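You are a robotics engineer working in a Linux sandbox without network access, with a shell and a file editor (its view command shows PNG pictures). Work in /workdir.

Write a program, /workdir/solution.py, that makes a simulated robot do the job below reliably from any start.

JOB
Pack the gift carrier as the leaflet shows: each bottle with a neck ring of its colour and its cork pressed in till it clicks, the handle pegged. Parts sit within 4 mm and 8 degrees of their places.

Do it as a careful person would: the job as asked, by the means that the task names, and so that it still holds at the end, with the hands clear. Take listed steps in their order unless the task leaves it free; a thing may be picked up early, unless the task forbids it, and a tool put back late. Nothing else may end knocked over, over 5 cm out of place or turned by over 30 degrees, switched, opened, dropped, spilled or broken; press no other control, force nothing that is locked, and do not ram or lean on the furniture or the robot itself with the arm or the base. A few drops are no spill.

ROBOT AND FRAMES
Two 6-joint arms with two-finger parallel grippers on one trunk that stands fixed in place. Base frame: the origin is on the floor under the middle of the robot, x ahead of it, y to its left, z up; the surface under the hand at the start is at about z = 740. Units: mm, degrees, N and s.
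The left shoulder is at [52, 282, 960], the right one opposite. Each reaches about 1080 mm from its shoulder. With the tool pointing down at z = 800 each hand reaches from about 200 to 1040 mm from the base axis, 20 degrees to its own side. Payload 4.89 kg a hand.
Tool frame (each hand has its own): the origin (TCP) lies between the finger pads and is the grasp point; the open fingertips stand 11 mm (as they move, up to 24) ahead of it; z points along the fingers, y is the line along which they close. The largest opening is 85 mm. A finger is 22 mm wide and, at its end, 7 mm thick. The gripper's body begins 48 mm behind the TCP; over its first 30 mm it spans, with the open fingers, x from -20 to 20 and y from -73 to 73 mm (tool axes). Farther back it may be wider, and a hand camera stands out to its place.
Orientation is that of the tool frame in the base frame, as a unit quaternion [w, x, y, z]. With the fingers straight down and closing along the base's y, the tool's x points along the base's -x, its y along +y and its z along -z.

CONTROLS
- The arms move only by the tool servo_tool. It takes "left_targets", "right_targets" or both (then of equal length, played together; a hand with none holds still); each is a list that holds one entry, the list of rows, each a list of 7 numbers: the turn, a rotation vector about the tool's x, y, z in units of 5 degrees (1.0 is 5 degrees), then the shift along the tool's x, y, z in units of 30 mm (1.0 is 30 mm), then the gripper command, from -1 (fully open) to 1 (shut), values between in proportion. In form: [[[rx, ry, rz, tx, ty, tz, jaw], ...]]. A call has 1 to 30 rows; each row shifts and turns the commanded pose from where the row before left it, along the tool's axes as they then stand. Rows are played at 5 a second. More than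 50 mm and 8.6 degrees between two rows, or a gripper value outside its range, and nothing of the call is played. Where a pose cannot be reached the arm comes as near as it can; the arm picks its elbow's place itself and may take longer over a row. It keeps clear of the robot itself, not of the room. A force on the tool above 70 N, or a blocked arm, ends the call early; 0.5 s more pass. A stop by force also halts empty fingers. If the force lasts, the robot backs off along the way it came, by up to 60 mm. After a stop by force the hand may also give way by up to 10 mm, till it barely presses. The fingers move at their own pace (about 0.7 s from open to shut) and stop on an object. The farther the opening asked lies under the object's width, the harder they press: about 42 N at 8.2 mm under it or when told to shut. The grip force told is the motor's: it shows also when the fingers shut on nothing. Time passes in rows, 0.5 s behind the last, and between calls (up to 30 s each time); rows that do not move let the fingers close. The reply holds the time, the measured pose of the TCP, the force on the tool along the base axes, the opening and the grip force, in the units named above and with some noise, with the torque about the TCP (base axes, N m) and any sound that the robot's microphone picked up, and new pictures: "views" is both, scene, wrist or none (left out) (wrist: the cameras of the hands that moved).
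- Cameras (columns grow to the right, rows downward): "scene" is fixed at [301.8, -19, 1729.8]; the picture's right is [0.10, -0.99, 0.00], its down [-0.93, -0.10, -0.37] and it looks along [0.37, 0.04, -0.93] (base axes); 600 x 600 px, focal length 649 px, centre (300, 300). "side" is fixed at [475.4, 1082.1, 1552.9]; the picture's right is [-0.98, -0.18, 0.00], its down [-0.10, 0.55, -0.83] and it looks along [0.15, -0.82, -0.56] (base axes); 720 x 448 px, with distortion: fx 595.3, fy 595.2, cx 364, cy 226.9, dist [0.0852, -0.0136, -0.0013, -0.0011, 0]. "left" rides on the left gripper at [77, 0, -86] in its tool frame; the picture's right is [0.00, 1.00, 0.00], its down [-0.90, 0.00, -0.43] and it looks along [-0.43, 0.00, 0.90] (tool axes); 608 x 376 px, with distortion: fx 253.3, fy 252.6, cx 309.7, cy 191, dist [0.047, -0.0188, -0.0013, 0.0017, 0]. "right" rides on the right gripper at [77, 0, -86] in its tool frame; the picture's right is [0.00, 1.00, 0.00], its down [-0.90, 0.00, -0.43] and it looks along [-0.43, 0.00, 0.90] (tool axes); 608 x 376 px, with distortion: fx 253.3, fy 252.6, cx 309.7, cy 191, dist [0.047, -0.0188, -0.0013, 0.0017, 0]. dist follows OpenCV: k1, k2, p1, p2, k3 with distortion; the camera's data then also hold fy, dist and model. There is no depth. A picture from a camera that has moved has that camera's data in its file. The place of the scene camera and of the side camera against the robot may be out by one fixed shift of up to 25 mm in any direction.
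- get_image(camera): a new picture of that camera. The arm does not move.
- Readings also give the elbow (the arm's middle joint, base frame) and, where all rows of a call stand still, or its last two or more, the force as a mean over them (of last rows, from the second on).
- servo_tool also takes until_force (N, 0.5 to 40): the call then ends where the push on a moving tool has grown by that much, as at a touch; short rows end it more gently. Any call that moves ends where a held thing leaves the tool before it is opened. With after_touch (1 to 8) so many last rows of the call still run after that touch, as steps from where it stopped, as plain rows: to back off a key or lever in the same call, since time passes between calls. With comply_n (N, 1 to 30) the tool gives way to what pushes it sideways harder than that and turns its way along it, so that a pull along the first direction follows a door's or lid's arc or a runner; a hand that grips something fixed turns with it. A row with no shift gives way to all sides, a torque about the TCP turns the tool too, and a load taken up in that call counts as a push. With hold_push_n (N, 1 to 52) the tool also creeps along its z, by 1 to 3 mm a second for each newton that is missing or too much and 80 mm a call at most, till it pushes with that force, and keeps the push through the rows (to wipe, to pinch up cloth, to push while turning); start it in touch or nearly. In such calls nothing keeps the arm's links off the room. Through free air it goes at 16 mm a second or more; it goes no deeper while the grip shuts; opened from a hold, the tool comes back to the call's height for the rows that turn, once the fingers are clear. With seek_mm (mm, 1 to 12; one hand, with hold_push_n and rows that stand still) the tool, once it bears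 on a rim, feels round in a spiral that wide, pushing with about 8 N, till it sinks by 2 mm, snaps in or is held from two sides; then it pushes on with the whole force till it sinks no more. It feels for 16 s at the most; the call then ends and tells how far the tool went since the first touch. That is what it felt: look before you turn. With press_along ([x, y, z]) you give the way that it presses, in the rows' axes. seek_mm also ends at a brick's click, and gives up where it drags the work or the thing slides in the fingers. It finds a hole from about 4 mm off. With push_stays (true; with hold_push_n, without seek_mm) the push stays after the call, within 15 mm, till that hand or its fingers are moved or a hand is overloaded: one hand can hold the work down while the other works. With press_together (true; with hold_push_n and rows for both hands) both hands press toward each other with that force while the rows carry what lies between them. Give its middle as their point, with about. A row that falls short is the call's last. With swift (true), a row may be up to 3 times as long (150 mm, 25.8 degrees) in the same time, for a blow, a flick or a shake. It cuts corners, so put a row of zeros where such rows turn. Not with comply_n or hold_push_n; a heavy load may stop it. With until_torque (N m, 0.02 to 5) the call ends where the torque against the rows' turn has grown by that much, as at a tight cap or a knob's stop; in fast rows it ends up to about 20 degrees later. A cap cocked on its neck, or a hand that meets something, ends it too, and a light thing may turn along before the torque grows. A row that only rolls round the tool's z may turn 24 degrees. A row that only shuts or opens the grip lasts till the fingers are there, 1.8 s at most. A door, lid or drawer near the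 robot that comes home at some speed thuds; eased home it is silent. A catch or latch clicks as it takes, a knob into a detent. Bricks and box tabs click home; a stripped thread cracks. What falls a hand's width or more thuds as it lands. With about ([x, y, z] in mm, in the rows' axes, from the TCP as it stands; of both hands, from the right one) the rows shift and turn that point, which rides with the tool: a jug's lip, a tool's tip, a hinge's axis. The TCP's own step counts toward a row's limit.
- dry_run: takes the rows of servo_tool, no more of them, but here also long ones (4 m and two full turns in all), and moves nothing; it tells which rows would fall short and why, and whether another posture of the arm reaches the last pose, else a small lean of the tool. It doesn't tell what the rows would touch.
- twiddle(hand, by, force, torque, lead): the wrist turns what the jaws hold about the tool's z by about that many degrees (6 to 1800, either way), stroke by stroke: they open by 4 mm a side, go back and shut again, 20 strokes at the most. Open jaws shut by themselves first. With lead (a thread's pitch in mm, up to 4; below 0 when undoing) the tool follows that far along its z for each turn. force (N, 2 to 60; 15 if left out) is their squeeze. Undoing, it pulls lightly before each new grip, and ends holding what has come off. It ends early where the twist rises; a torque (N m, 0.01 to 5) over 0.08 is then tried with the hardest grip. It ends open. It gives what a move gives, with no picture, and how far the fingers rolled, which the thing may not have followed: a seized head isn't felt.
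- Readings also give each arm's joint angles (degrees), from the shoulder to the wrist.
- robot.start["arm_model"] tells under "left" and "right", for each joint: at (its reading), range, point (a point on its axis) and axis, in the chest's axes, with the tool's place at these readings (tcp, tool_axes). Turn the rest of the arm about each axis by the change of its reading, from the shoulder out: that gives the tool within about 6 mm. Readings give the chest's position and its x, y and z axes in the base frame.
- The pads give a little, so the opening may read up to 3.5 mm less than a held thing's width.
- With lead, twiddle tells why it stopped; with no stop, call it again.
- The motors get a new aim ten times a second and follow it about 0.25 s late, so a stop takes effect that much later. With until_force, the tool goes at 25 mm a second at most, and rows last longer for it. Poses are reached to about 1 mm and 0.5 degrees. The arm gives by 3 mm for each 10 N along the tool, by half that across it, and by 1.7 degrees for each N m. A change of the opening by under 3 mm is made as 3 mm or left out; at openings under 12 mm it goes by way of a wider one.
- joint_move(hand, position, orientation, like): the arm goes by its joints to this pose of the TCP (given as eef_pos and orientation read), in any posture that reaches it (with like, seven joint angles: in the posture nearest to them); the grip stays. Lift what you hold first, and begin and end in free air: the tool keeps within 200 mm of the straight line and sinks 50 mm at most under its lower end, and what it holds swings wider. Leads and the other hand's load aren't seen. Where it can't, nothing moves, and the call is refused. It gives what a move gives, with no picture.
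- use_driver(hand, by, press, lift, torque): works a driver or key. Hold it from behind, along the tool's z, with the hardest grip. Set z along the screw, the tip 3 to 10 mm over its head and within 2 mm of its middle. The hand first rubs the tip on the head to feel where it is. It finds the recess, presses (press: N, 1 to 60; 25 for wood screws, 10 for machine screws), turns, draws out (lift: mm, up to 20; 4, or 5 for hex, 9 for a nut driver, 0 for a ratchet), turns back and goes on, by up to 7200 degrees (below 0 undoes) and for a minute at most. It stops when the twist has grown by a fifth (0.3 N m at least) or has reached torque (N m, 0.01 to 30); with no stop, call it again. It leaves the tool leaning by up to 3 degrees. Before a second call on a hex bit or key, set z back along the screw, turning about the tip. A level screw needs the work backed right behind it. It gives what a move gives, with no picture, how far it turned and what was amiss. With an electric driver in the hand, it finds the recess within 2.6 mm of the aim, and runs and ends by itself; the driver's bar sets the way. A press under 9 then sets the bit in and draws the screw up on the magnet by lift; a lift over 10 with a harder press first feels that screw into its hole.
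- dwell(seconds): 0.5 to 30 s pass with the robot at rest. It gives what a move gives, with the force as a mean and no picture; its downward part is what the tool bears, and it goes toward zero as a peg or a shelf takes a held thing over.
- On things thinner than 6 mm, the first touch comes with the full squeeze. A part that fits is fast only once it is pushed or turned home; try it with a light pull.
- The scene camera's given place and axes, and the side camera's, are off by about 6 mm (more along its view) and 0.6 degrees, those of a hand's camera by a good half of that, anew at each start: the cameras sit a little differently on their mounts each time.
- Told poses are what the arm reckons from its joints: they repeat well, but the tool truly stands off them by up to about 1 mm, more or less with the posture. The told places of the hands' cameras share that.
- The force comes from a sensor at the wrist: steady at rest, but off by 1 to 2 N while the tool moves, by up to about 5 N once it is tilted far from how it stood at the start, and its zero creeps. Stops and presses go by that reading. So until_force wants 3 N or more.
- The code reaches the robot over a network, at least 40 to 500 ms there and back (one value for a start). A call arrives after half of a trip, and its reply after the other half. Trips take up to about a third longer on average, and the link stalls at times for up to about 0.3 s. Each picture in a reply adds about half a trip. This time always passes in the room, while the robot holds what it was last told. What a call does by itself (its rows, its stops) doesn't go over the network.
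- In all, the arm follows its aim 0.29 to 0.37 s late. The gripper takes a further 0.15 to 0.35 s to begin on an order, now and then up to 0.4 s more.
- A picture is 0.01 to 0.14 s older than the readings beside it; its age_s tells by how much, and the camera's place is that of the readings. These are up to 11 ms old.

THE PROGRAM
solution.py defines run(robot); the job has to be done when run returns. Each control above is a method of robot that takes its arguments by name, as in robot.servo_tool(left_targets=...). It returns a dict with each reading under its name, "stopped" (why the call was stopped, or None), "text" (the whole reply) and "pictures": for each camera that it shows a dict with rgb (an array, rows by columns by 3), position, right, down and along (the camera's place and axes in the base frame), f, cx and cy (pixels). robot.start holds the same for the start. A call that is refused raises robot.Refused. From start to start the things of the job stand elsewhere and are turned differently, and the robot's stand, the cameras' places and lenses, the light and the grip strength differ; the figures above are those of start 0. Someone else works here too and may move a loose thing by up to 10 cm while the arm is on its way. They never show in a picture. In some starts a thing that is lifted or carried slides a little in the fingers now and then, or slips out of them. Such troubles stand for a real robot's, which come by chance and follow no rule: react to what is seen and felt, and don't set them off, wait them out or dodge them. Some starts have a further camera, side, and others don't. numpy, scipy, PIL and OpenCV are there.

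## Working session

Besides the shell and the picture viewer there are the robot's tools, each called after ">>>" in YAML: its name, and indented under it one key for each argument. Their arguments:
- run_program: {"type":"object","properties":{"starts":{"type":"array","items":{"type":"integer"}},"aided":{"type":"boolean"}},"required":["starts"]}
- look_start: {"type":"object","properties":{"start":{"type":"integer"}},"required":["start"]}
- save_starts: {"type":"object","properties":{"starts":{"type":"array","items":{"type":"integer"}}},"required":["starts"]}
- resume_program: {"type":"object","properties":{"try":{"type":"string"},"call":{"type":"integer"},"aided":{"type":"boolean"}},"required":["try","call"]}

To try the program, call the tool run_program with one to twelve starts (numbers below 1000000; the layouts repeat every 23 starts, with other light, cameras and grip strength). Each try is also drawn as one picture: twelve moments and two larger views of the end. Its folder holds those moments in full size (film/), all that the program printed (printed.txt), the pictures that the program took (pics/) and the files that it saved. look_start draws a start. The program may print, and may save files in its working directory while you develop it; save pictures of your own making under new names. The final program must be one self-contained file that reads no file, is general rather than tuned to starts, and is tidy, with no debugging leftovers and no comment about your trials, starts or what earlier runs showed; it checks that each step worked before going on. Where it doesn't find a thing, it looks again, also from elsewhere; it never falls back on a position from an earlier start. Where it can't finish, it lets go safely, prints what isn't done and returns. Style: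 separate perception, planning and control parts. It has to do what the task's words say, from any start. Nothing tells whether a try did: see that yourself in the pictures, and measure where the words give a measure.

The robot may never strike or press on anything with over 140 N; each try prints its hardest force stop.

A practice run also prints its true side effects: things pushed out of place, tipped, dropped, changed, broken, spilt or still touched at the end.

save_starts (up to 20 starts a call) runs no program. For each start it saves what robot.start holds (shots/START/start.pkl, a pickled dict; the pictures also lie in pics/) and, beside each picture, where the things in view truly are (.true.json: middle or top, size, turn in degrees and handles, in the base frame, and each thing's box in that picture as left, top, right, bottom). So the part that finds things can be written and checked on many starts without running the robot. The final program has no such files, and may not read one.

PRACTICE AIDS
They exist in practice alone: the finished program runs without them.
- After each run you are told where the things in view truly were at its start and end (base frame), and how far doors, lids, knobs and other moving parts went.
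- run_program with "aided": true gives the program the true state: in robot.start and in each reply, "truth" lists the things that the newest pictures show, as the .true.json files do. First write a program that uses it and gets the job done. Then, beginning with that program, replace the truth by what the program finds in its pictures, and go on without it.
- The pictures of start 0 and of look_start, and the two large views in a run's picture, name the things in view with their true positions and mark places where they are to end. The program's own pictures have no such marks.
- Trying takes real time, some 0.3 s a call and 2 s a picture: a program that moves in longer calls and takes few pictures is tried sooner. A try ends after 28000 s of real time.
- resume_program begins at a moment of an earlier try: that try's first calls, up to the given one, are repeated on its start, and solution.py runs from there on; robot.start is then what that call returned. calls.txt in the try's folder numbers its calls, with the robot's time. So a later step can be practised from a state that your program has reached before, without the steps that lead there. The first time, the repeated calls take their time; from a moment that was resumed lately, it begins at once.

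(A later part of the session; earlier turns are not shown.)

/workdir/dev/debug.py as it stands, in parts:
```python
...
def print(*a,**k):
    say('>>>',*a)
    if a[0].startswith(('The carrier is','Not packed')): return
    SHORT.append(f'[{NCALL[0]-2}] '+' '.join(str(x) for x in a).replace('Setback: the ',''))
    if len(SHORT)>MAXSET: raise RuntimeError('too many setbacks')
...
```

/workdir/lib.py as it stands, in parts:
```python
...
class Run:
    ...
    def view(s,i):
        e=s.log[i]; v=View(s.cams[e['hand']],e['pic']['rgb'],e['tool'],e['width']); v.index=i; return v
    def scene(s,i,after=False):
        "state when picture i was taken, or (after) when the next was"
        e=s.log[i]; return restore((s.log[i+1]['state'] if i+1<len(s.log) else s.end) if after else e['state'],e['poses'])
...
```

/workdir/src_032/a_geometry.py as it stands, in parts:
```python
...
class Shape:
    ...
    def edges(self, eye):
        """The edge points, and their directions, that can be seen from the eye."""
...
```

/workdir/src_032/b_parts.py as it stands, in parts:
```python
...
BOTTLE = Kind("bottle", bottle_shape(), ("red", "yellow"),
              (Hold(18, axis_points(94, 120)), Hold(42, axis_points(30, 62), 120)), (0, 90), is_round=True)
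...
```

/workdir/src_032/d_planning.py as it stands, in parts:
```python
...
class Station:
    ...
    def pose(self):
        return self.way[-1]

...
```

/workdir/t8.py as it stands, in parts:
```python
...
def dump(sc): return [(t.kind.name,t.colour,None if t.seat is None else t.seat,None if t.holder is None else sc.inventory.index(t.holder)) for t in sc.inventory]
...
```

View /workdir/v/a.png

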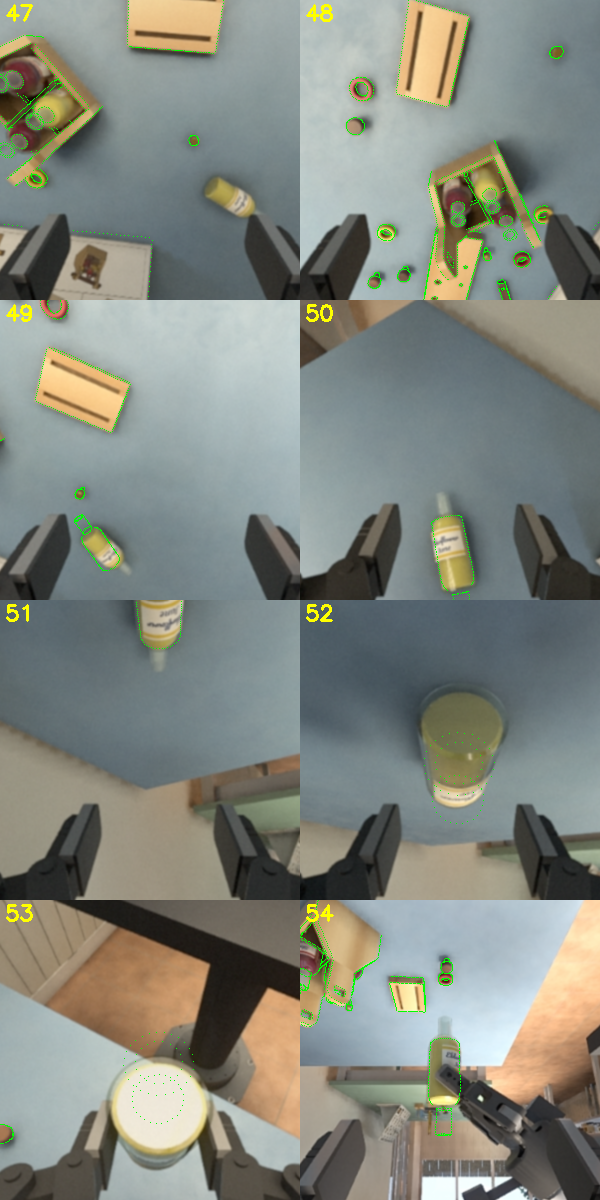

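```bash
cd /workdir; cat src/d_planning.py
```

```text
# ======================================================================================
# Planning
# ======================================================================================

MARGINS = (1.0, 2.5, 5.0, 10.0, 16.0)
CROWDING = (np.inf, 1.0, 0.4, 0.15)
STEEPEST_TILT = 61.0
APPROACH_GAP, TIGHT_GAP, RELEASE_GAP = 16.0, 7.0, 9.0
LOOK_HEIGHT, TRAVEL_HEIGHT = 40.0, 195.0
CEILING, REGRIP_COST, MOST_LEGS = 1130.0, 5.0, 4
STAND_FRONT, STAND_TOP = 235.0, 875.0


class Arm:
    """What one arm can reach with its elbow up, and where its wrist and forearm then are."""
    UPPER, FORE, SIDEWAYS, WRIST, TOOL = 425.0, 392.0, 134.0, 100.0, 242.0
    REACH, MOST_LEAN = UPPER + FORE - 5.0, 20.0

    def __init__(self, side):
        self.side = side
        self.shoulder = np.array([60.0, 420.0 * side, 960.0])
        self.parking = shift(440, 540 * side, 1090) @ DOWN
        self.watching = shift(620, 130 * side, 1130) @ turn("z", -90 * side) @ DOWN @ turn("y", -45)

    def showing(self, tool):
        """The pose, tilted like this one, in which the hand shows its load to the other's camera."""
        turns = [turn("z", yaw - heading(tool[:3, 1])) @ tool for yaw in (90, -90)]
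        frames = np.array([pose((620, 60 * self.side, 1050), frame[:3, :3]) for frame in turns])
        return frames[np.argmax(self.solve(frames)[0])]

    def wrist_chain(self, tools):
        """For tool poses: the flange, the two joints behind it, and the axis that the elbow bends about."""
        fingers = tools[..., :3, 2]
        flange = tools[..., :3, 3] - self.TOOL * fingers
        away = flange - self.shoulder
        span = np.maximum(np.hypot(away[..., 0], away[..., 1]), self.SIDEWAYS + 1)
        bearing = np.arctan2(away[..., 1], away[..., 0]) + self.side * np.arcsin(self.SIDEWAYS / span)
        across = np.stack([-np.sin(bearing), np.cos(bearing), np.zeros_like(bearing)], axis=-1)
        inner = flange - self.WRIST * unit(np.cross(fingers, across))
        return flange, inner, inner + self.side * self.SIDEWAYS * across, across

    def solve(self, tools):
        """For tool poses: how far the arm is from its limits, the last joint's angle, and points along the links."""
        flange, inner, wrist, across = self.wrist_chain(tools)
        link, length = flange - inner, np.linalg.norm(wrist - self.shoulder, axis=-1)
        spin = np.degrees(np.arctan2((link * tools[..., :3, 1]).sum(-1), -(link * tools[..., :3, 0]).sum(-1)))
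        slack = np.min([self.REACH + 1 - length, length - 220, 3 * (171 - np.abs(spin))], axis=0)
        along = np.minimum((self.UPPER ** 2 - self.FORE ** 2 + length ** 2) / (2 * length), self.UPPER)[..., None]
        outward = unit(wrist - self.shoulder)
        elbow = self.shoulder + along * outward + np.sqrt(self.UPPER ** 2 - along ** 2) * np.cross(outward, across)
        links = [flange, inner, (inner + wrist) / 2] + [wrist + share * (elbow - wrist) for share in (0, 0.2, 0.4, 0.6)]
        return slack, -spin, np.stack(links, axis=-2)

    def leaned(self, tools, degrees):
        """The poses with the tool leaned by so much about its TCP, toward the shoulder."""
        if not np.any(degrees):
            return tools
        vectors = unit(np.cross(tools[..., :3, 3] - self.shoulder, UP)) * degrees[..., None]
        turns = Rotation.from_rotvec(vectors.reshape(-1, 3), degrees=True).as_matrix().reshape(vectors.shape + (3,))
        result = tools.copy()
        result[..., :3, :3] = turns @ tools[..., :3, :3]
        return result

    def lean(self, tools):
        """How far the tool has to lean to get to each of these poses."""
        degrees = np.zeros(tools.shape[:-2])
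        for _ in range(4):
            wrist = self.wrist_chain(self.leaned(tools, degrees))[2]
            lack = np.linalg.norm(wrist - self.shoulder, axis=-1) - self.REACH
            if lack.max() <= 0:
                break
            degrees = (degrees + lack / 3.6).clip(0, self.MOST_LEAN)
        return degrees

    def within_reach(self, tools):
        return self.leaned(tools, self.lean(tools))


ARMS = {"left": Arm(1), "right": Arm(-1)}


def surface_points(bodies, spacing):
    """Points all over the bodies' surfaces, their corners among them."""
    clouds = []
    for body in bodies:
        low, high = body.corners.min(axis=0), body.corners.max(axis=0)
        axes = [np.linspace(a, b, int((b - a) / spacing) + 2) for a, b in zip(low, high)]
        points = np.stack(np.meshgrid(*axes), axis=-1).reshape(-1, 3)
        depth = body.distance(points)
        clouds += [body.corners, points[(depth < 0.01) & (depth > -0.7 * spacing)]]
    return np.vstack(clouds).astype(np.float32)


@lru_cache(maxsize=None)
def hand_points(*widths):
    """Points over the whole hand, in the tool frame, at each of these openings."""
    clouds = [surface_points(HAND_FITTINGS, 11.0)]
    for width in widths:
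        bodies = gripper_shape(width).bodies
        clouds += [surface_points(bodies[:2], 4.0), surface_points(bodies[2:], 7.5)]
    return np.vstack(clouds)


class Terrain:
    """Height maps of the table with its things, each grown by one of the margins.

    What stands clear of such a map can go straight up from there, or come straight down to there.
    """
    ORIGIN, SIZE = np.array([100.0, -850.0]), np.array([1300, 1700])

    def __init__(self, scene, left_out=None):
        self.shunned = scene.shunned
        self.maps = [np.full(self.SIZE, TABLE + (1.2 if margin < MARGINS[-1] else margin), np.float32)
                     for margin in MARGINS]
        for thing in scene.without(left_out):
            for body in thing.kind.shape.solids:
                self.add(body, thing.pose)
        coarse = cv2.dilate(self.maps[0], np.ones((5, 5)))[2::5, 2::5]
        self.for_links = np.max([cv2.dilate(coarse, cv2.getStructuringElement(cv2.MORPH_ELLIPSE, (size, size))) + drop
                                 for size, drop in ((29, 25), (23, 52), (15, 68))], axis=0)

    def add(self, body, frame):
        normals = body.normals @ frame[:3, :3].T
        corners = apply(frame, body.corners)
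        slopes = np.where(np.abs(normals[:, 2]) < 1e-4, -1e-4, normals[:, 2])
        for heights, margin in zip(self.maps, MARGINS):
            low = np.clip(corners[:, :2].min(axis=0) - margin - self.ORIGIN, 0, self.SIZE).astype(int)
            high = np.clip(corners[:, :2].max(axis=0) + margin + 2 - self.ORIGIN, 0, self.SIZE).astype(int)
            spots = np.stack(np.mgrid[low[0]:high[0], low[1]:high[1]], axis=-1) + self.ORIGIN
            levels = (margin - body.offsets + normals @ frame[:3, 3] - spots @ normals[:, :2].T) / slopes
            top = np.minimum(levels[..., slopes > 0].min(axis=-1), corners[:, 2].max() + margin)
            patch = heights[low[0]:high[0], low[1]:high[1]]
            np.maximum(patch, np.where(top >= levels[..., slopes < 0].max(axis=-1), top, 0), out=patch)

    def cells(self, points, size=1):
        rows, columns = (((points[..., axis] - self.ORIGIN[axis] + 0.5) / size).astype(np.int32)
                         .clip(0, self.SIZE[axis] // size - 1) for axis in (0, 1))
        return rows * (self.SIZE[1] // size) + columns

    def depths(self, frames, points, levels):
        """For each of these margins and each frame: how deep each of the points, which ride with it, lies."""
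        frames = frames.astype(np.float32)
        placed = points @ frames[..., :3, :3].swapaxes(-1, -2) + frames[..., None, :3, 3]
        cells = self.cells(placed)
        return [self.maps[level].take(cells) - placed[..., 2] for level in levels]

    def crowding(self, frames, points):
        """A cost for each frame that grows as its points come near things; infinite where they touch."""
        counts = [(depth > 0).sum(axis=-1) for depth in self.depths(frames, points, range(len(CROWDING)))]
        cost = sum(weight * np.minimum(np.sqrt(count), 8) / 4 for weight, count in zip(CROWDING[1:], counts[1:]))
        return np.where(counts[0] > 0, np.inf, cost)

    def rise(self, frames, points, floor=0.0):
        """How far each frame has to go up till its points are well clear of all, and this high over the table."""
        lowest = frames[..., 2, 3] + (frames[..., 2, :3].astype(np.float32) @ points.T).min(axis=-1)
        return np.maximum(self.depths(frames, points, [-1])[0].max(axis=-1), TABLE + floor - lowest).clip(0)

    def slack(self, arm, tools):
        """The arm's room to its limits at these poses; below zero also where a link would touch something."""
        slack, _, links = arm.solve(tools)
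        clear = (links[..., 2] > self.for_links.take(self.cells(links, 5))).all(axis=-1)
        clear &= ((links[..., 0] > STAND_FRONT) | (links[..., 2] > STAND_TOP)).all(axis=-1)
        for other_arm in (arm.parking[:2, 3] * (1, -1), (60, -300 * arm.side)):
            clear &= np.linalg.norm(links[..., :2] - other_arm, axis=-1).min(axis=-1) > 230
        return np.where(clear, slack, -1.0)

    def dislike(self, arm, tools):
        """A cost for tool poses that are like those with which this arm has failed before."""
        return sum(5 * (np.linalg.norm(tools[:, :2, 3] - tool[:2, 3], axis=1) < 50)
                   * np.exp(-((tools[:, :3, :3] - tool[:3, :3]) ** 2).sum(axis=(1, 2)))
                   for other, tool in self.shunned if other is arm)


def raised(frames, heights):
    frames = np.array(frames)
    frames[..., 2, 3] += heights
    return frames


def backed_off(tools):
    """The tool poses drawn back along the fingers."""
    return tools @ shift(z=-20)


def is_above(a, b):
    """Whether the way from a to b is straight down."""
    return np.linalg.norm(a[:2] - b[:2]) < 0.3


# ---- Grips, and the legs on which a thing goes from place to place ----

@dataclass(eq=False)
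class Grip:
    """A tool pose in a thing's frame, with the thing's width between the fingers."""
    pose: np.ndarray
    width: float
    cost: float = 0.0


@lru_cache(maxsize=None)
def grips(kind):
    """The grips that hold a thing of this kind well, the cheapest first."""
    found = [grip for hold in kind.holds for grip in grips_on(kind, hold)]
    return sorted(found + list(edge_grips() if kind in DIVIDERS else ()), key=lambda grip: grip.cost)


def purchase(kind, hold, tool):
    """Those points of a hold that lie under the pads of a tool at this pose, and their share of a full grip."""
    on_pad = apply(inverse(tool @ shift(z=finger_tip(hold.width))), np.insert(hold.contact, 1, 0, axis=1))[:, ::2]
    held = on_pad[(np.abs(on_pad[:, 0]) < PAD_HALF_WIDTH - (2.5 if kind.is_round else 0)) & (on_pad[:, 1] < -0.5)]
    depth = min(np.ptp(hold.contact[:, 1]) + 1, 16)
    return held, len(held) / depth if kind.is_round else (len(held) / (depth * 2 * PAD_HALF_WIDTH)) ** 0.6


def grips_on(kind, hold):
    low, high = hold.contact.min(axis=0), hold.contact.max(axis=0)
    middle, size = (low + high) / 2, high - low
    xs = middle[0] + (np.arange(-7.5, 7.6, 2.5) if kind.is_round else np.linspace(-1, 1, 35) * (size[0] / 2 + 1))
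    zs = np.arange(max(low[1] - 5, high[1] - 19), high[1] + 1, 1.5 if size[1] < 15 else 3.0)
    for tilt, x, z in itertools.product(range(-hold.steepest, hold.steepest + 1, 10), xs, zs):
        tips = shift(x, 0, z if abs(tilt) <= 90 else 2 * middle[1] - z) @ turn("y", tilt) @ DOWN
        tool = tips @ shift(z=-finger_tip(hold.width))
        held, share = purchase(kind, hold, tool)
        if share > 0.48 and (kind is not BOTTLE or clears(kind, tool @ shift(z=4), hold.width + 3)):
            cost = 3 * max(0.0, 1 - share) + 10 * max(0.0, 0.7 - share) + 1.5 * np.sin(np.radians(tilt)) ** 2
            cost += abs(held[:, 0].mean()) / 6 if kind.is_round else abs(x) / 100
            if kind is BAR and abs(x) > 20 and not in_sight(apply(inverse(tool), (-81 * np.sign(x), 0, 6))):
                cost += 4
            yield Grip(tool, hold.width, cost)


def edge_grips():
    """Grips that pinch a divider which lies flat from edge to edge; if slanted, they can stand it on end."""
    for yaw, x, z, tilt in itertools.product((0, 180), (-36, -14, 14, 36), (-1.1, -0.4), (-45, -30, 0, 30, 45)):
        corner = shift(z=26) @ turn("x", 90) @ turn("z", yaw) @ shift(x, 0, z) @ turn("y", tilt) @ DOWN
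        yield Grip(corner @ shift(np.sign(tilt) * PAD_HALF_WIDTH, 0, -finger_tip(52)), 52, 7 + z + abs(tilt) / 30)


def in_sight(point):
    """Whether the hand's camera sees this point of the tool's x-z plane, past the palm."""
    x, _, z = point - CAMERA_MOUNT[:3, 3]
    return -8 < np.degrees(np.arctan2(-x, z)) < 54


def clears(kind, tool, opening):
    """Whether a hand at this pose in a thing's frame stays off the thing."""
    points = apply(tool, hand_points(opening))
    return all(body.distance(points).min() > 0.8 for body in kind.shape.solids)


def between_pads(thing, tool, grip):
    """The thing's pose in the tool frame once the pads, which were to take this grip, have squared it."""
    found = inverse(tool) @ thing.pose
    seat = turn("y", rotation_vector(found @ grip)[1]) @ inverse(grip)
    return moved(seat, (apply(found, thing.kind.shape.middle) - apply(seat, thing.kind.shape.middle)) * (1, 0, 1))


class Station:
    """A place at which a thing is taken or left, with the tool poses that can do that there.

    way holds the thing's poses on its last stretch, the place itself last; it comes straight down to the first.
    The fingers open by gap there. With a drop, they let go that far above the place.
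    """

    def __init__(self, kind, way, terrain, gap, cost=0.0, holder=None, drop=0.0):
        self.kind, self.terrain, self.gap, self.holder, self.drop = kind, terrain, gap, holder, drop
        way = [*way[:-1], raised(way[-1], drop)]
        self.way, self.cost, self.known = np.array(way), cost + (1 + drop / 4 if drop else 0), {}
        self.most_lean = 1.0 if len(way) > 1 or holder else 7.0
        self.seats = self.way if holder is None else inverse(holder.pose) @ self.way
        self.headroom = max(LOOK_HEIGHT - self.way[0][2, 3] + self.pose[2, 3], 10.0,
                            float(terrain.rise(self.way[0], thing_points(kind))))
        self.sweep = np.array([between(a, b, share) for a, b in zip(way[:-1], way[1:]) if not is_above(a, b)
                               for share in np.arange(0, 1, 25 / separation(a, b)[0])] + [self.pose])

    @property
    def pose(self):
        return self.way[-1]

    @cached_property
    def for_taking(self):
        """The station at which a thing that was left here is taken again."""
        return Station(self.kind, [raised(self.pose, -self.drop)], self.terrain, APPROACH_GAP)

    def present_way(self):
        """The way as it lies now that more may be known of the holder."""
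        return self.seats if self.holder is None else self.holder.pose @ self.seats

    def stances(self, grip):
        """For each hand that can use this grip here: the cost, the grip as best turned on the thing, and the rise."""
        if grip not in self.known:
< truncated lines 294-387 >
...eg])
        chains = longer
    return best


def spare_seats(thing, scene):
    """The free slots of the rack or holes of the board that take this part, as (holder, seat on it)."""
    holder, seats = scene.rack if thing.kind in DIVIDERS else scene.board, SPARE_SEATS.get(thing.kind, [])
    if thing.kind in DIVIDERS and abs(thing.pose[2, 1]) > 0.3:
        seats = [seat @ shift(z=47.5) @ turn("y", tilt) @ shift(z=-26) for seat in seats for tilt in (90, -90)] + seats
    taken = [apply(other.seat, other.kind.shape.middle) for other in scene.without(thing) if other.holder is holder]
    return [(holder, seat) for seat in seats if holder.is_found
            and all(np.linalg.norm(apply(seat, thing.kind.shape.middle)[:2] - spot[:2]) > 20 for spot in taken)]


def stopping_places(thing, scene, terrain, drop=0.0):
    """Free places at which the thing can be set down to take it anew, with another grip or the other hand."""
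    kind, stations = thing.kind, []

    def add(place, entry, holder=None, cost=0.0, least_drop=0.0):
        stations.append(Station(kind, [raised(place, entry), place], terrain, RELEASE_GAP, REGRIP_COST + cost, holder,
                                max(drop, least_drop)))

    for holder, seat in spare_seats(thing, scene):
        add(holder.pose @ seat, 21, holder)
    for spot in free_spots(kind, scene, terrain):
        for yaw in kind.yaws(kind.rests[0], 60) if kind not in DIVIDERS else ():
            add(shift(*spot, TABLE) @ turn("z", yaw), 16, cost=3.0 if kind in (CORK, PEG) else 0.0)
        for yaw in range(0, 360, 60) if thing.pose[2, 2] < 0.9 and 90 in kind.tilts else ():
            lying = kind.rests[kind.tilts.index(90)]
            add(shift(*spot, TABLE) @ turn("z", yaw) @ lying, 16, least_drop=kind.is_small * (16 - lying[2, 3]))
    return stations


def free_spots(kind, scene, terrain):
    """Up to three roomy spots on the table that both hands reach well."""
    room = ndimage.distance_transform_edt(terrain.maps[0][::10, ::10] < TABLE + 3) * 10
    spots = np.stack(np.indices(room.shape), axis=-1) * 10.0 + terrain.ORIGIN
    farthest = np.max([np.linalg.norm(spots - arm.shoulder[:2], axis=-1) for arm in ARMS.values()], axis=0)
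    merit = np.minimum(room - kind.shape.radius, 90) - 0.6 * np.abs(farthest - 680)
    edge = -scene.table.distance(np.insert(spots, 2, TABLE, axis=-1))
    merit[np.minimum(room, edge - 50) < kind.shape.radius * (0.4 if kind is BOTTLE else 1) + 22] = -np.inf
    for _ in range(3):
        spot = spots[np.unravel_index(np.argmax(merit), merit.shape)]
        if merit.max() > -np.inf:
            yield spot
        merit[np.linalg.norm(spots - spot, axis=-1) < 110] = -np.inf


# ---- Routes through free air ----

def stretch(arm, a, b):
    """Closely spaced poses from a to b; the tool turns about the vertical the way that its last joint allows."""
    swing = wrap(heading(b[:3, 1]) - heading(a[:3, 1]))
    spins = arm.solve(np.array([a, b]))[1]
    bearings = [heading(frame[:3, 3] - arm.shoulder) for frame in (a, b)]
    swing += 360 * np.round((spins[1] - spins[0] + bearings[1] - bearings[0] - swing) / 360)
    rest = rotation_vector(inverse(a) @ turn("z", -swing) @ b)
    count = int(max(np.linalg.norm(b[:3, 3] - a[:3, 3]) / 8, abs(swing) / 3, np.linalg.norm(rest) / 2)) + 2
    shares = np.linspace(0, 1, count)[:, None]
    frames = np.tile(np.eye(4), (count, 1, 1))
    frames[:, :3, 3] = a[:3, 3] + shares * (b[:3, 3] - a[:3, 3])
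    frames[:, :3, :3] = (Rotation.from_rotvec(shares * swing * UP, degrees=True).as_matrix() @ a[:3, :3]
                         @ Rotation.from_rotvec(shares * rest, degrees=True).as_matrix())
    return frames


def waypoints(arm, lows):
    """Ways between two poses to choose from: level ones, the lowest first, and then ones with a bend."""
    for level in np.arange(780, CEILING, 20):
        yield [raised(frame, max(0.0, level - frame[2, 3])) for frame in lows]
    direct, chance = stretch(arm, *lows), np.random.default_rng(0)
    for _ in range(300):
        via = direct[int(chance.uniform(0.0, 1.0) * len(direct))].copy()
        via[:3, 3] += chance.uniform(0, 0.3) * (arm.shoulder - via[:3, 3]) + chance.uniform(-80, 80, 3)
        via[2, 3] = chance.uniform(min(frame[2, 3] for frame in lows), CEILING)
        first, last = (raised(frame, max(0.0, chance.uniform(-150, 150))) for frame in lows)
        yield [first, via, last]


def plan_route(arm, start, end, points, terrain):
    """Stretches that lead up from the start, over everything, and down to the end; None if there is no such way."""
    least = min(0.0, *arm.solve(arm.within_reach(np.array([start, end])))[0]) - 1
    for floor in (TRAVEL_HEIGHT, 135.0, 90.0, 50.0, 0.0):
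        lows = [raised(frame, terrain.rise(frame, points, floor) + 0.1) for frame in (start, end)]
        for way in waypoints(arm, lows) if arm.solve(arm.within_reach(np.array(lows)))[0].min() >= least else ():
            route = [stretch(arm, a, b) for a, b in zip([start] + way, way + [end])]
            high, upright = arm.within_reach(np.concatenate(route[1:-1])), np.concatenate([route[0], route[-1]])
            if (terrain.slack(arm, high).min() >= least and np.abs(np.diff(arm.solve(high)[1])).max() < 40
                    and terrain.rise(high, points, floor).max() <= 0
                    and terrain.crowding(arm.within_reach(upright)[arm.lean(upright) > 1], points).sum() < np.inf):
                return [frames for frames in route if max(separation(frames[0], frames[-1])) > 0.5]
    return None


# ---- What the leaflet shows ----

PACKING_ORDER = (LOWER_DIVIDER, UPPER_DIVIDER, BOTTLE, RING, CORK, BAR, PEG)
BOTTLE_CELLS = {"red": [(-CELL, CELL), (CELL, -CELL)], "yellow": [(CELL, CELL), (-CELL, -CELL)]}
ENTRY_HEIGHTS = {LOWER_DIVIDER: 52.0, UPPER_DIVIDER: 58.0, BOTTLE: 60.0, RING: 37.0, CORK: 20.0, PEG: 22.0}
SAFE_DROPS = {BOTTLE: (0, 5), RING: (0, 6, 14), CORK: (0, 6), PEG: (0, 4, 8)}
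RING_SEAT, CORK_SEAT = shift(z=89.5), shift(z=106)
BAR_SEAT = shift(z=152.3)
PEG_SEATS = [shift(66 * side, 0, -3) for side in SIDES]


def ways_in(kind, seat):
    """The last stretches on which a thing can reach its seat, as lists of the poses at which to look and go on."""
    if kind is LOWER_DIVIDER:
        return [[raised(seat @ turn("z", twist), 90), raised(seat, ENTRY_HEIGHTS[kind]), seat]
                for twist in (18, -18, 35, -35)]
    if kind is BAR:
        return [[seat @ shift(side * distance) for distance in (145, 135, 126, 98, 68, 39, 29, 23)] for side in SIDES]
    return [[raised(seat, ENTRY_HEIGHTS[kind]), seat]]


def open_seats(thing, scene):
    """The places that the leaflet shows for this part and that are still free, as (holder, seat on it)."""
    carrier, bottles = scene.carrier, scene.of(BOTTLE)
    seats = {LOWER_DIVIDER: [(carrier, shift(z=CARRIER_FLOOR))],
             UPPER_DIVIDER: [(carrier, shift(z=CARRIER_FLOOR) @ turn("z", 90))],
             BOTTLE: [(carrier, shift(x, y, CARRIER_FLOOR)) for x, y in BOTTLE_CELLS.get(thing.colour, ())],
             RING: [(bottle, RING_SEAT) for bottle in bottles if bottle.colour == thing.colour],
             CORK: [(bottle, CORK_SEAT) for bottle in bottles],
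             BAR: [(carrier, BAR_SEAT)],
             PEG: [(scene.of(BAR)[0], seat) for seat in PEG_SEATS]}[thing.kind]
    taken = [other.pose for other in scene.of(thing.kind) if other.is_packed]
    return [(holder, seat) for holder, seat in seats
            if all(separation(holder.pose @ seat, frame)[0] > 20 for frame in taken)]


def seat_below(thing, scene):
    """The free seat, if any, into which a part would drop from where it is, as (holder, seat on it)."""
    for holder, seat in spare_seats(thing, scene) + (open_seats(thing, scene) if scene.carrier.is_found else []):
        frame = holder.pose @ seat
        aside = np.linalg.norm((apply(frame, thing.kind.shape.middle) - thing.middle)[:2])
        if aside < 20 and frame[:3, 2] @ thing.pose[:3, 2] > 0.8:
            return holder, seat
    return None


def goals_for(thing, scene, terrain):
    return [Station(thing.kind, way, terrain, RELEASE_GAP, holder=holder, drop=drop)
            for drop in SAFE_DROPS.get(thing.kind, [0]) for holder, seat in open_seats(thing, scene)
            for way in ways_in(thing.kind, holder.pose @ seat)]


def plan_packing(thing, scene):
    """The legs that bring a part from where it is to one of its places in the carrier; None if there are none."""
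    terrain = Terrain(scene, thing)
    goals, stops = goals_for(thing, scene, terrain), lru_cache(lambda: stopping_places(thing, scene, terrain))
    roomy, tight = (Station(thing.kind, [thing.pose], terrain, gap) for gap in (APPROACH_GAP, TIGHT_GAP))
    return plan_legs(roomy, goals, stops) or plan_legs(tight, goals, stops)


def plan_leaving(thing, scene, may_pack=True):
    """For a part in a hand, gripped as it is: the leg to its place in the carrier, or else to a stopping place."""
    terrain, hand, legs = Terrain(scene, thing), thing.holder.name, []
    grip = Grip(inverse(thing.seat), thing.width)
    may_pack &= thing.kind.is_round or purchase(thing.kind, thing.kind.holds[0], grip.pose)[1] > 0.42
    stations = [station for drop in (0, 5, 10) for station in stopping_places(thing, scene, terrain, drop)]
    for station in stations + (goals_for(thing, scene, terrain) if may_pack else []):
        if hand in station.stances(grip):
            cost, *leaving = station.stances(grip)[hand]
            legs.append(Leg(cost + 2 * station.cost, hand, grip.width, 0.0, station, grip.pose, 0.0, *leaving))
    return min(legs, key=lambda leg: leg.cost, default=None)


def plan_setting_down(thing, scene):
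    """The tool pose at which the hand and its load come lowest over a free spot.

    The tool stays tilted as it is, but a bar on its side is rolled so far that it will tip over.
    """
    hand, terrain, width = thing.holder, Terrain(scene, thing), round(thing.width)
    points = np.vstack([hand_points(width, width + RELEASE_GAP), apply(thing.seat, thing_points(thing.kind))])
    rolled = [shift(*-thing.middle[:2]) @ thing.pose @ turn("x", roll) @ inverse(thing.seat)
              for roll in ((-56, 56) if thing.is_bar_on_its_side else (0,))]
    tools = np.array([shift(*spot) @ turn("z", yaw) @ tool for tool in rolled for yaw in range(0, 360, 30)
                      for spot in [*free_spots(thing.kind, scene, terrain), thing.middle[:2]]])
    tools = raised(tools, terrain.depths(tools, points, [0])[0].max(axis=-1) + 0.1)
    slack = np.min([terrain.slack(hand.arm, raised(tools, height)) for height in (0, TRAVEL_HEIGHT)], axis=0)
    crowding = terrain.crowding(tools, points) + terrain.crowding(backed_off(tools), points).clip(max=5)
    return tools[np.argmax(np.minimum(slack, 60) - 100 * (slack < 0) - 3 * tools[:, 2, 3] - 10 * crowding)]


def plan_looking(thing, scene, hand):
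    """The tool pose, high over everything, from which the hand's camera sees most of a part."""
    above = shift(*thing.middle[:2], TABLE + TRAVEL_HEIGHT + 30)
    tools = hand.arm.within_reach(np.array([above @ turn("z", yaw) @ DOWN @ shift(-back)
                                            for yaw in range(0, 360, 30) for back in (30, 70)]))
    merits = [scene.share_open(thing, (tool @ CAMERA_MOUNT)[:3, 3]) - separation(tool, hand.aim)[1] / 1000
              for tool in tools]
    return tools[np.argmax(merits - 2.0 * (Terrain(scene).slack(hand.arm, tools) < 0))]


def plan_centring(bar, scene):
    """The leg that slides the bar, which rests in both slots, to their middle."""
    terrain = Terrain(scene, bar)
    seat = min(scene.carrier.pose @ BAR_SEAT @ BAR.symmetries, key=lambda frame: separation(frame, bar.pose)[1])
    start, end = (Station(BAR, [frame], terrain, APPROACH_GAP, holder=scene.carrier) for frame in (bar.pose, seat))
    return best_leg(start, end)


@dataclass
class Stance:
    """How a hand works at a place: its pose against the place, its opening, and the height to come down from."""
    hand: str
    pose: np.ndarray
    opening: float
    lift: float


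def best_stance(station, choices):
    """The best way to take one of these grips at the station; None if there is none."""
    options = [(grip.cost + cost, Stance(hand, choice, grip.width + station.gap, rise))
               for grip in choices for hand, (cost, choice, rise) in station.stances(grip).items()]
    return min(options, key=lambda option: option[0])[1] if options else None


def fingertips_on(spot):
    """Shut fingertips on this spot of a thing, upright or slanted, as grips."""
    return [Grip(spot @ turn("y", tilt) @ DOWN @ shift(np.sign(tilt) * (PAD_HALF_WIDTH - 1), 0, -finger_tip(0)), 0.0,
                 abs(tilt) / 30) for tilt in range(-40, 41, 10)]


def plan_pressing(thing, scene):
    """The stance that puts shut fingertips on the middle of the thing's top."""
    tips = fingertips_on(shift(z=thing.kind.shape.corners[:, 2].max()))
    return best_stance(Station(thing.kind, [thing.pose], Terrain(scene, thing), 0.0), tips)


def plan_fishing(thing, scene):
    """A place and a stance to pinch a bar on its side by the top, or a small part from any side, like a ring."""
    if thing.is_bar_on_its_side:
        kind, place = BAR, thing.pose @ inverse(BAR_ON_ITS_SIDE)
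        pinches = [Grip(shift(x, 0, 10 + finger_tip(BAR_THICKNESS)) @ DOWN, BAR_THICKNESS, abs(x) / 50)
                   for x in range(-60, 61, 15)]
    else:
        kind, place = RING, shift(*thing.middle[:2], apply(thing.pose, thing.kind.shape.corners)[:, 2].min())
        pinches = grips(RING) if thing.kind.is_small else ()
    terrain = Terrain(scene, thing)
    stances = (best_stance(Station(kind, [place], terrain, gap), pinches) for gap in (APPROACH_GAP, TIGHT_GAP))
    return next(((place, stance) for stance in stances if stance), None)


def plan_dragging(thing, scene):
    """A spot on top of a low part, a way that takes the part into the open, and a stance to drag it by that spot."""
    terrain, points = Terrain(scene, thing), apply(thing.pose, thing_points(thing.kind))
    top, ways = points[:, 2].max(), circle(50.0, count=16)
    paths = points + np.linspace(0, 1, 11)[:, None, None] * ways[:, None, None]
    room = ndimage.distance_transform_edt(terrain.maps[0] < TABLE + 3).take(terrain.cells(paths))
    touching, last_room = (room == 0).sum(axis=2), room[:, -1].min(axis=1)
    is_open = (np.diff(touching) <= 0).all(axis=1) & (last_room > 10) & (top < TABLE + 45)
    is_open &= scene.table.distance(thing.middle + ways) < -thing.kind.shape.radius
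    merits = np.minimum(last_room, 35) - 0.1 * ways[:, 0]
    for way in ways[is_open][np.argsort(-merits[is_open])]:
        for aside in (0, 3, 6):
            spot = moved(shift(*thing.middle[:2], top), aside * unit(way))
            stance = best_stance(Station(RING, [spot, moved(spot, way)], terrain, 0.0), fingertips_on(np.eye(4)))
            if stance:
                return spot, way, stance
    return None
```

```bash
cd /workdir; export OMP_NUM_THREADS=1; cat > t44.py <<'EOF'
from lib import *
import pickle
cases=[]
for d in sorted(glob.glob('runs/0[1-3]*_start*/log.pkl')):
    name=d.split('/')[1]
    try: r=Run(name)
    except Exception as e: continue
    for i in range(len(r.log)):
        try: sc=r.scene(i,True)
        except Exception: continue
        for k,t in enumerate(sc.inventory):
            if t.kind is BOTTLE and t.is_found and t.holder is None and abs(t.pose[2,2])<0.5:
                v=r.view(i)
                if v.edges(t,sc.things)[2]>0.3 and np.linalg.norm(t.middle-v.pose[:3,3])<520: cases.append((name,i,k))
print(len(cases)); 
import collections
c=collections.defaultdict(list)
for n,i,k in cases: c[n,k].append(i)
for k,v in c.items(): print(k,v)
pickle.dump(cases,open('lying.pkl','wb'))
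EOF
time python3 t44.py; sed -n 290,390p src/d_planning.py
```

```text
5
('018_start58', 6) [41, 42]
('032_start137', 7) [49, 50, 51]

    def stances(self, grip):
        """For each hand that can use this grip here: the cost, the grip as best turned on the thing, and the rise."""
        if grip not in self.known:
            self.known[grip], choices = {}, self.turns_of(grip)
            for name, arm in ARMS.items() if len(choices) else ():
                near = choices[arm.lean(self.sweep[:, None] @ choices).max(axis=0) <= self.most_lean]
                costs, rises = self.rate(arm, grip, near) if len(near) else ([np.inf], None)
                if min(costs) < np.inf:
                    self.known[grip][name] = min(costs), near[np.argmin(costs)], rises[np.argmin(costs)]
        return self.known[grip]

    def turns_of(self, grip):
        """Those of the like grips all round the thing that come from above and aren't plainly blocked."""
        choices = self.kind.symmetries @ grip.pose
        tools = self.pose @ choices
        is_fit = (-tools[:, 2, 2] > np.cos(np.radians(STEEPEST_TILT))) & (np.abs(tools[:, 2, 1]) < 0.2)
        if self.kind is BOTTLE:
            overhang = (tools @ shift(z=finger_tip(grip.width)))[:, :3, 3] - apply(self.pose, BOTTLE.shape.middle)
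            is_fit &= np.linalg.norm(overhang[:, :2], axis=1) < 25
        few_points = hand_points(grip.width, grip.width + self.gap)[::13]
        return choices[is_fit][self.terrain.depths(tools[is_fit], few_points, [0])[0].max(axis=-1) <= 0]

    def rate(self, arm, grip, choices):
        """The cost of each of these turns of a grip for one arm, and the height from which it comes down."""
        terrain, shut, opened = self.terrain, hand_points(grip.width), hand_points(grip.width, grip.width + self.gap)
        firsts, tools = self.way[0] @ choices, arm.within_reach(self.sweep[:, None] @ choices)
        costs = terrain.crowding(tools[-1], opened) + terrain.crowding(tools[:-1], shut).max(axis=0, initial=0)
        costs += 1.5 * (1 - tools[-1, :, 2, 2] ** 2) - 0.5 * tools[-1, :, 2, 0] + terrain.dislike(arm, firsts)
        lows = np.maximum(terrain.rise(firsts, opened), self.headroom)
        highs = np.maximum(lows, terrain.rise(self.way[0], thing_points(self.kind), TRAVEL_HEIGHT))
        leans = arm.lean(np.array([firsts, raised(firsts, lows)]))
        descent = np.array([arm.leaned(raised(firsts, share * lows), (1 - share, share) @ leans)
                            for share in (0.4, 0.7, 1)])
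        if leans.any():
            load = apply(inverse(grip.pose), thing_points(self.kind)) if len(self.way) > 1 else opened
            costs += (terrain.crowding(descent, np.vstack([shut, load])).max(axis=0) + leans.sum(axis=0) / 4).clip(
                max=np.where(leans.any(axis=0), np.inf, 0))
        low = terrain.slack(arm, np.concatenate([tools, descent])).min(axis=0)
        high = np.minimum(low, terrain.slack(arm, raised(firsts, highs)))
        costs += 0.5 + 3 * (1 - np.clip((low + high) / 100, -0.3, 1)) ** 2
        return np.where(low > 0, costs, np.inf), np.where(high > 0, highs, lows)


@lru_cache(maxsize=None)
def thing_points(kind):
    return surface_points(kind.shape.solids, 6.0)


@dataclass
class Leg:
    """One hand carries the thing with one grip, given as it is turned on the thing at either end.

    The fingers come down open by gap; lift and hover are the heights over the two ends from which the hand looks first.
    """
    cost: float
    hand: str
    width: float
    gap: float
    end: Station
    take: np.ndarray
    lift: float
    leave: np.ndarray
    hover: float


def best_leg(start, end, limit=np.inf):
    best = None
    for grip in grips(start.kind):
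        if grip.cost >= limit:
            break
        if start.known.get(grip) == {}:
            continue
        for hand, (leave_cost, *leaving) in end.stances(grip).items():
            if grip.cost + leave_cost < limit and hand in start.stances(grip):
                take_cost, *taking = start.stances(grip)[hand]
                if grip.cost + take_cost + leave_cost < limit:
                    limit = grip.cost + take_cost + leave_cost
                    best = Leg(limit, hand, grip.width, start.gap, end, *taking, *leaving)
    return best


def plan_legs(start, goals, stops):
    """The cheapest chain of legs from the start to one of the goals, by way of the stops if need be."""
    best, limit = None, np.inf
    chains = {start: (0.0, [])}
    for _ in range(MOST_LEGS):
        for (station, (cost, legs)), goal in itertools.product(chains.items(), goals):
            leg = best_leg(station, goal, limit - cost - goal.cost)
            if leg:
                best, limit = legs + [leg], cost + leg.cost + goal.cost
        longer = {}
        for station, (cost, legs) in chains.items():
            for stop in stops() if limit > cost + REGRIP_COST + 2 else ():
                known = longer.get(stop.for_taking, (np.inf,))[0]
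                leg = best_leg(station, stop, min(limit, known) - cost - stop.cost - 2)
                if leg:
                    longer[stop.for_taking] = (cost + leg.cost + stop.cost, legs + [leg])
        chains = longer
    return best

real	0m14.233s
user	0m11.529s
sys	0m6.938s
```

```bash
cd /workdir; grep -H -A3 "bottle has slipped" runs/*/log.txt | cut -c1-170 | head -90; ls dev
```

```text
runs/014_start18/log.txt:>>> Setback: the yellow bottle has slipped out of the fingers.
runs/014_start18/log.txt-  search 3 ['yellow bottle']
runs/014_start18/log.txt-  search 6 [('yellow bottle', [940.0, 326.0, 800.0], np.float64(1.0))]
runs/014_start18/log.txt-TAKE yellow bottle [940. 326. 740.] call 153 t429 left c1.2 +20/135>+20/-107 tip [  2.4  -0.6 103.5]
--
runs/018_start52/log.txt:>>> Setback: the red bottle has slipped out of the fingers.
runs/018_start52/log.txt-  search 3 [('red bottle', [907.0, -33.0, 800.0], np.float64(1.0))]
runs/018_start52/log.txt-TAKE red bottle [907.4 -33.4 739.9] call 119 t330 right c1.7 +20/-135>+20/136 tip [  1.8   1.8 103.5]
runs/018_start52/log.txt-    v32 bottle ok [-0.   0.2  0.   0.  -0.  -0. ] e0.53 c0.79 ERR[-0.7  0.9 -0.1] tilt 0/0.0
--
runs/018_start52/log.txt:>>> Setback: the yellow bottle has slipped out of the fingers.
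runs/018_start52/log.txt-  search 3 [('yellow bottle', [670.0, 28.0, 800.0], np.float64(1.0))]
runs/018_start52/log.txt-TAKE yellow bottle [670.4  28.3 739.9] call 190 t524 right c1.2 +10/15>+10/-104 tip [ -2.4   0.6 100.5]
runs/018_start52/log.txt-    v47 bottle ok [-0.8  0.3 -0.  -0.  -0.  -0. ] e0.40 c0.85 ERR[-1.4  0.5 -0.1] tilt 0/0.0
--
runs/018_start58/log.txt:>>> Setback: the yellow bottle has slipped out of the fingers.
runs/018_start58/log.txt-  search 3 [('yellow bottle', [891.0, -23.0, 761.0], np.float64(-0.0))]
runs/018_start58/log.txt-TAKE yellow bottle [935.7  17.  761.1] call 156 t420 right c4.0 -40/42>+50/-0 tip [-5.   0.  48.5]
runs/018_start58/log.txt-    v42 bottle ok [0. 0. 0. 0. 0. 0.] unseen ERR[ 0.1 -0.1  0.1] tilt 90/90.0
--
runs/030_start127/log.txt:>>> Setback: the yellow bottle has slipped out of the fingers.
runs/030_start127/log.txt-  search 3 [('yellow bottle', [885.0, 81.0, 800.0], np.float64(1.0))]
runs/030_start127/log.txt-TAKE yellow bottle [885.   80.8 740. ] call 160 t447 left c1.2 +20/120>+20/-115 tip [  2.4  -0.6 103.5]
runs/030_start127/log.txt-    v44 bottle ok [-0.2  0.1  0.   0.   0.   0. ] e0.27 c0.89 
--
runs/032_start135/log.txt:>>> Setback: the red bottle has slipped out of the fingers.
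runs/032_start135/log.txt-  search 3 [('red bottle', [763.0, 429.0, 800.0], np.float64(1.0))]
runs/032_start135/log.txt-TAKE red bottle [762.8 429.3 740. ] call 134 t352 left c1.2 +0/-135>+0/111 tip [  0.    0.  103.5]
runs/032_start135/log.txt-    v40 bottle ok [ 0.3  0.1  0.   0.  -0.  -0. ] e0.49 c0.54 
--
runs/032_start137/log.txt:>>> Setback: the yellow bottle has slipped out of the fingers.
runs/032_start137/log.txt-  search 3 [('yellow bottle', [988.0, 376.0, 761.0], np.float64(0.0))]
runs/032_start137/log.txt-TAKE yellow bottle [1030.9  418.1  761. ] call 182 t488 left c3.1 +50/-136>-40/-0 tip [ 5.   0.  45.5]
runs/032_start137/log.txt-    v50 bottle ok [ 0.8  4.2 -0.  -0.   0.  11.4] e0.38 c0.74 
--
runs/032_start139/log.txt:>>> Setback: the red bottle has slipped out of the fingers.
runs/032_start139/log.txt-  search 3 [('red bottle', [579.0, 155.0, 800.0], np.float64(1.0))]
runs/032_start139/log.txt-TAKE red bottle [579.4 154.6 740. ] call 170 t435 left c1.8 +0/-165>+0/104 tip [  0.    0.  100.5]
runs/032_start139/log.txt-    v50 bottle ok [ 0.2  0.2 -0.  -0.   0.   0. ] e0.68 c0.48 
base.py
debug.py
e1.py
e10.py
e11.py
e12.py
e2.py
e3.py
e4.py
e5.py
e6.py
e7.py
e8.py
e9.py
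first.py
res.py
survey.py
```

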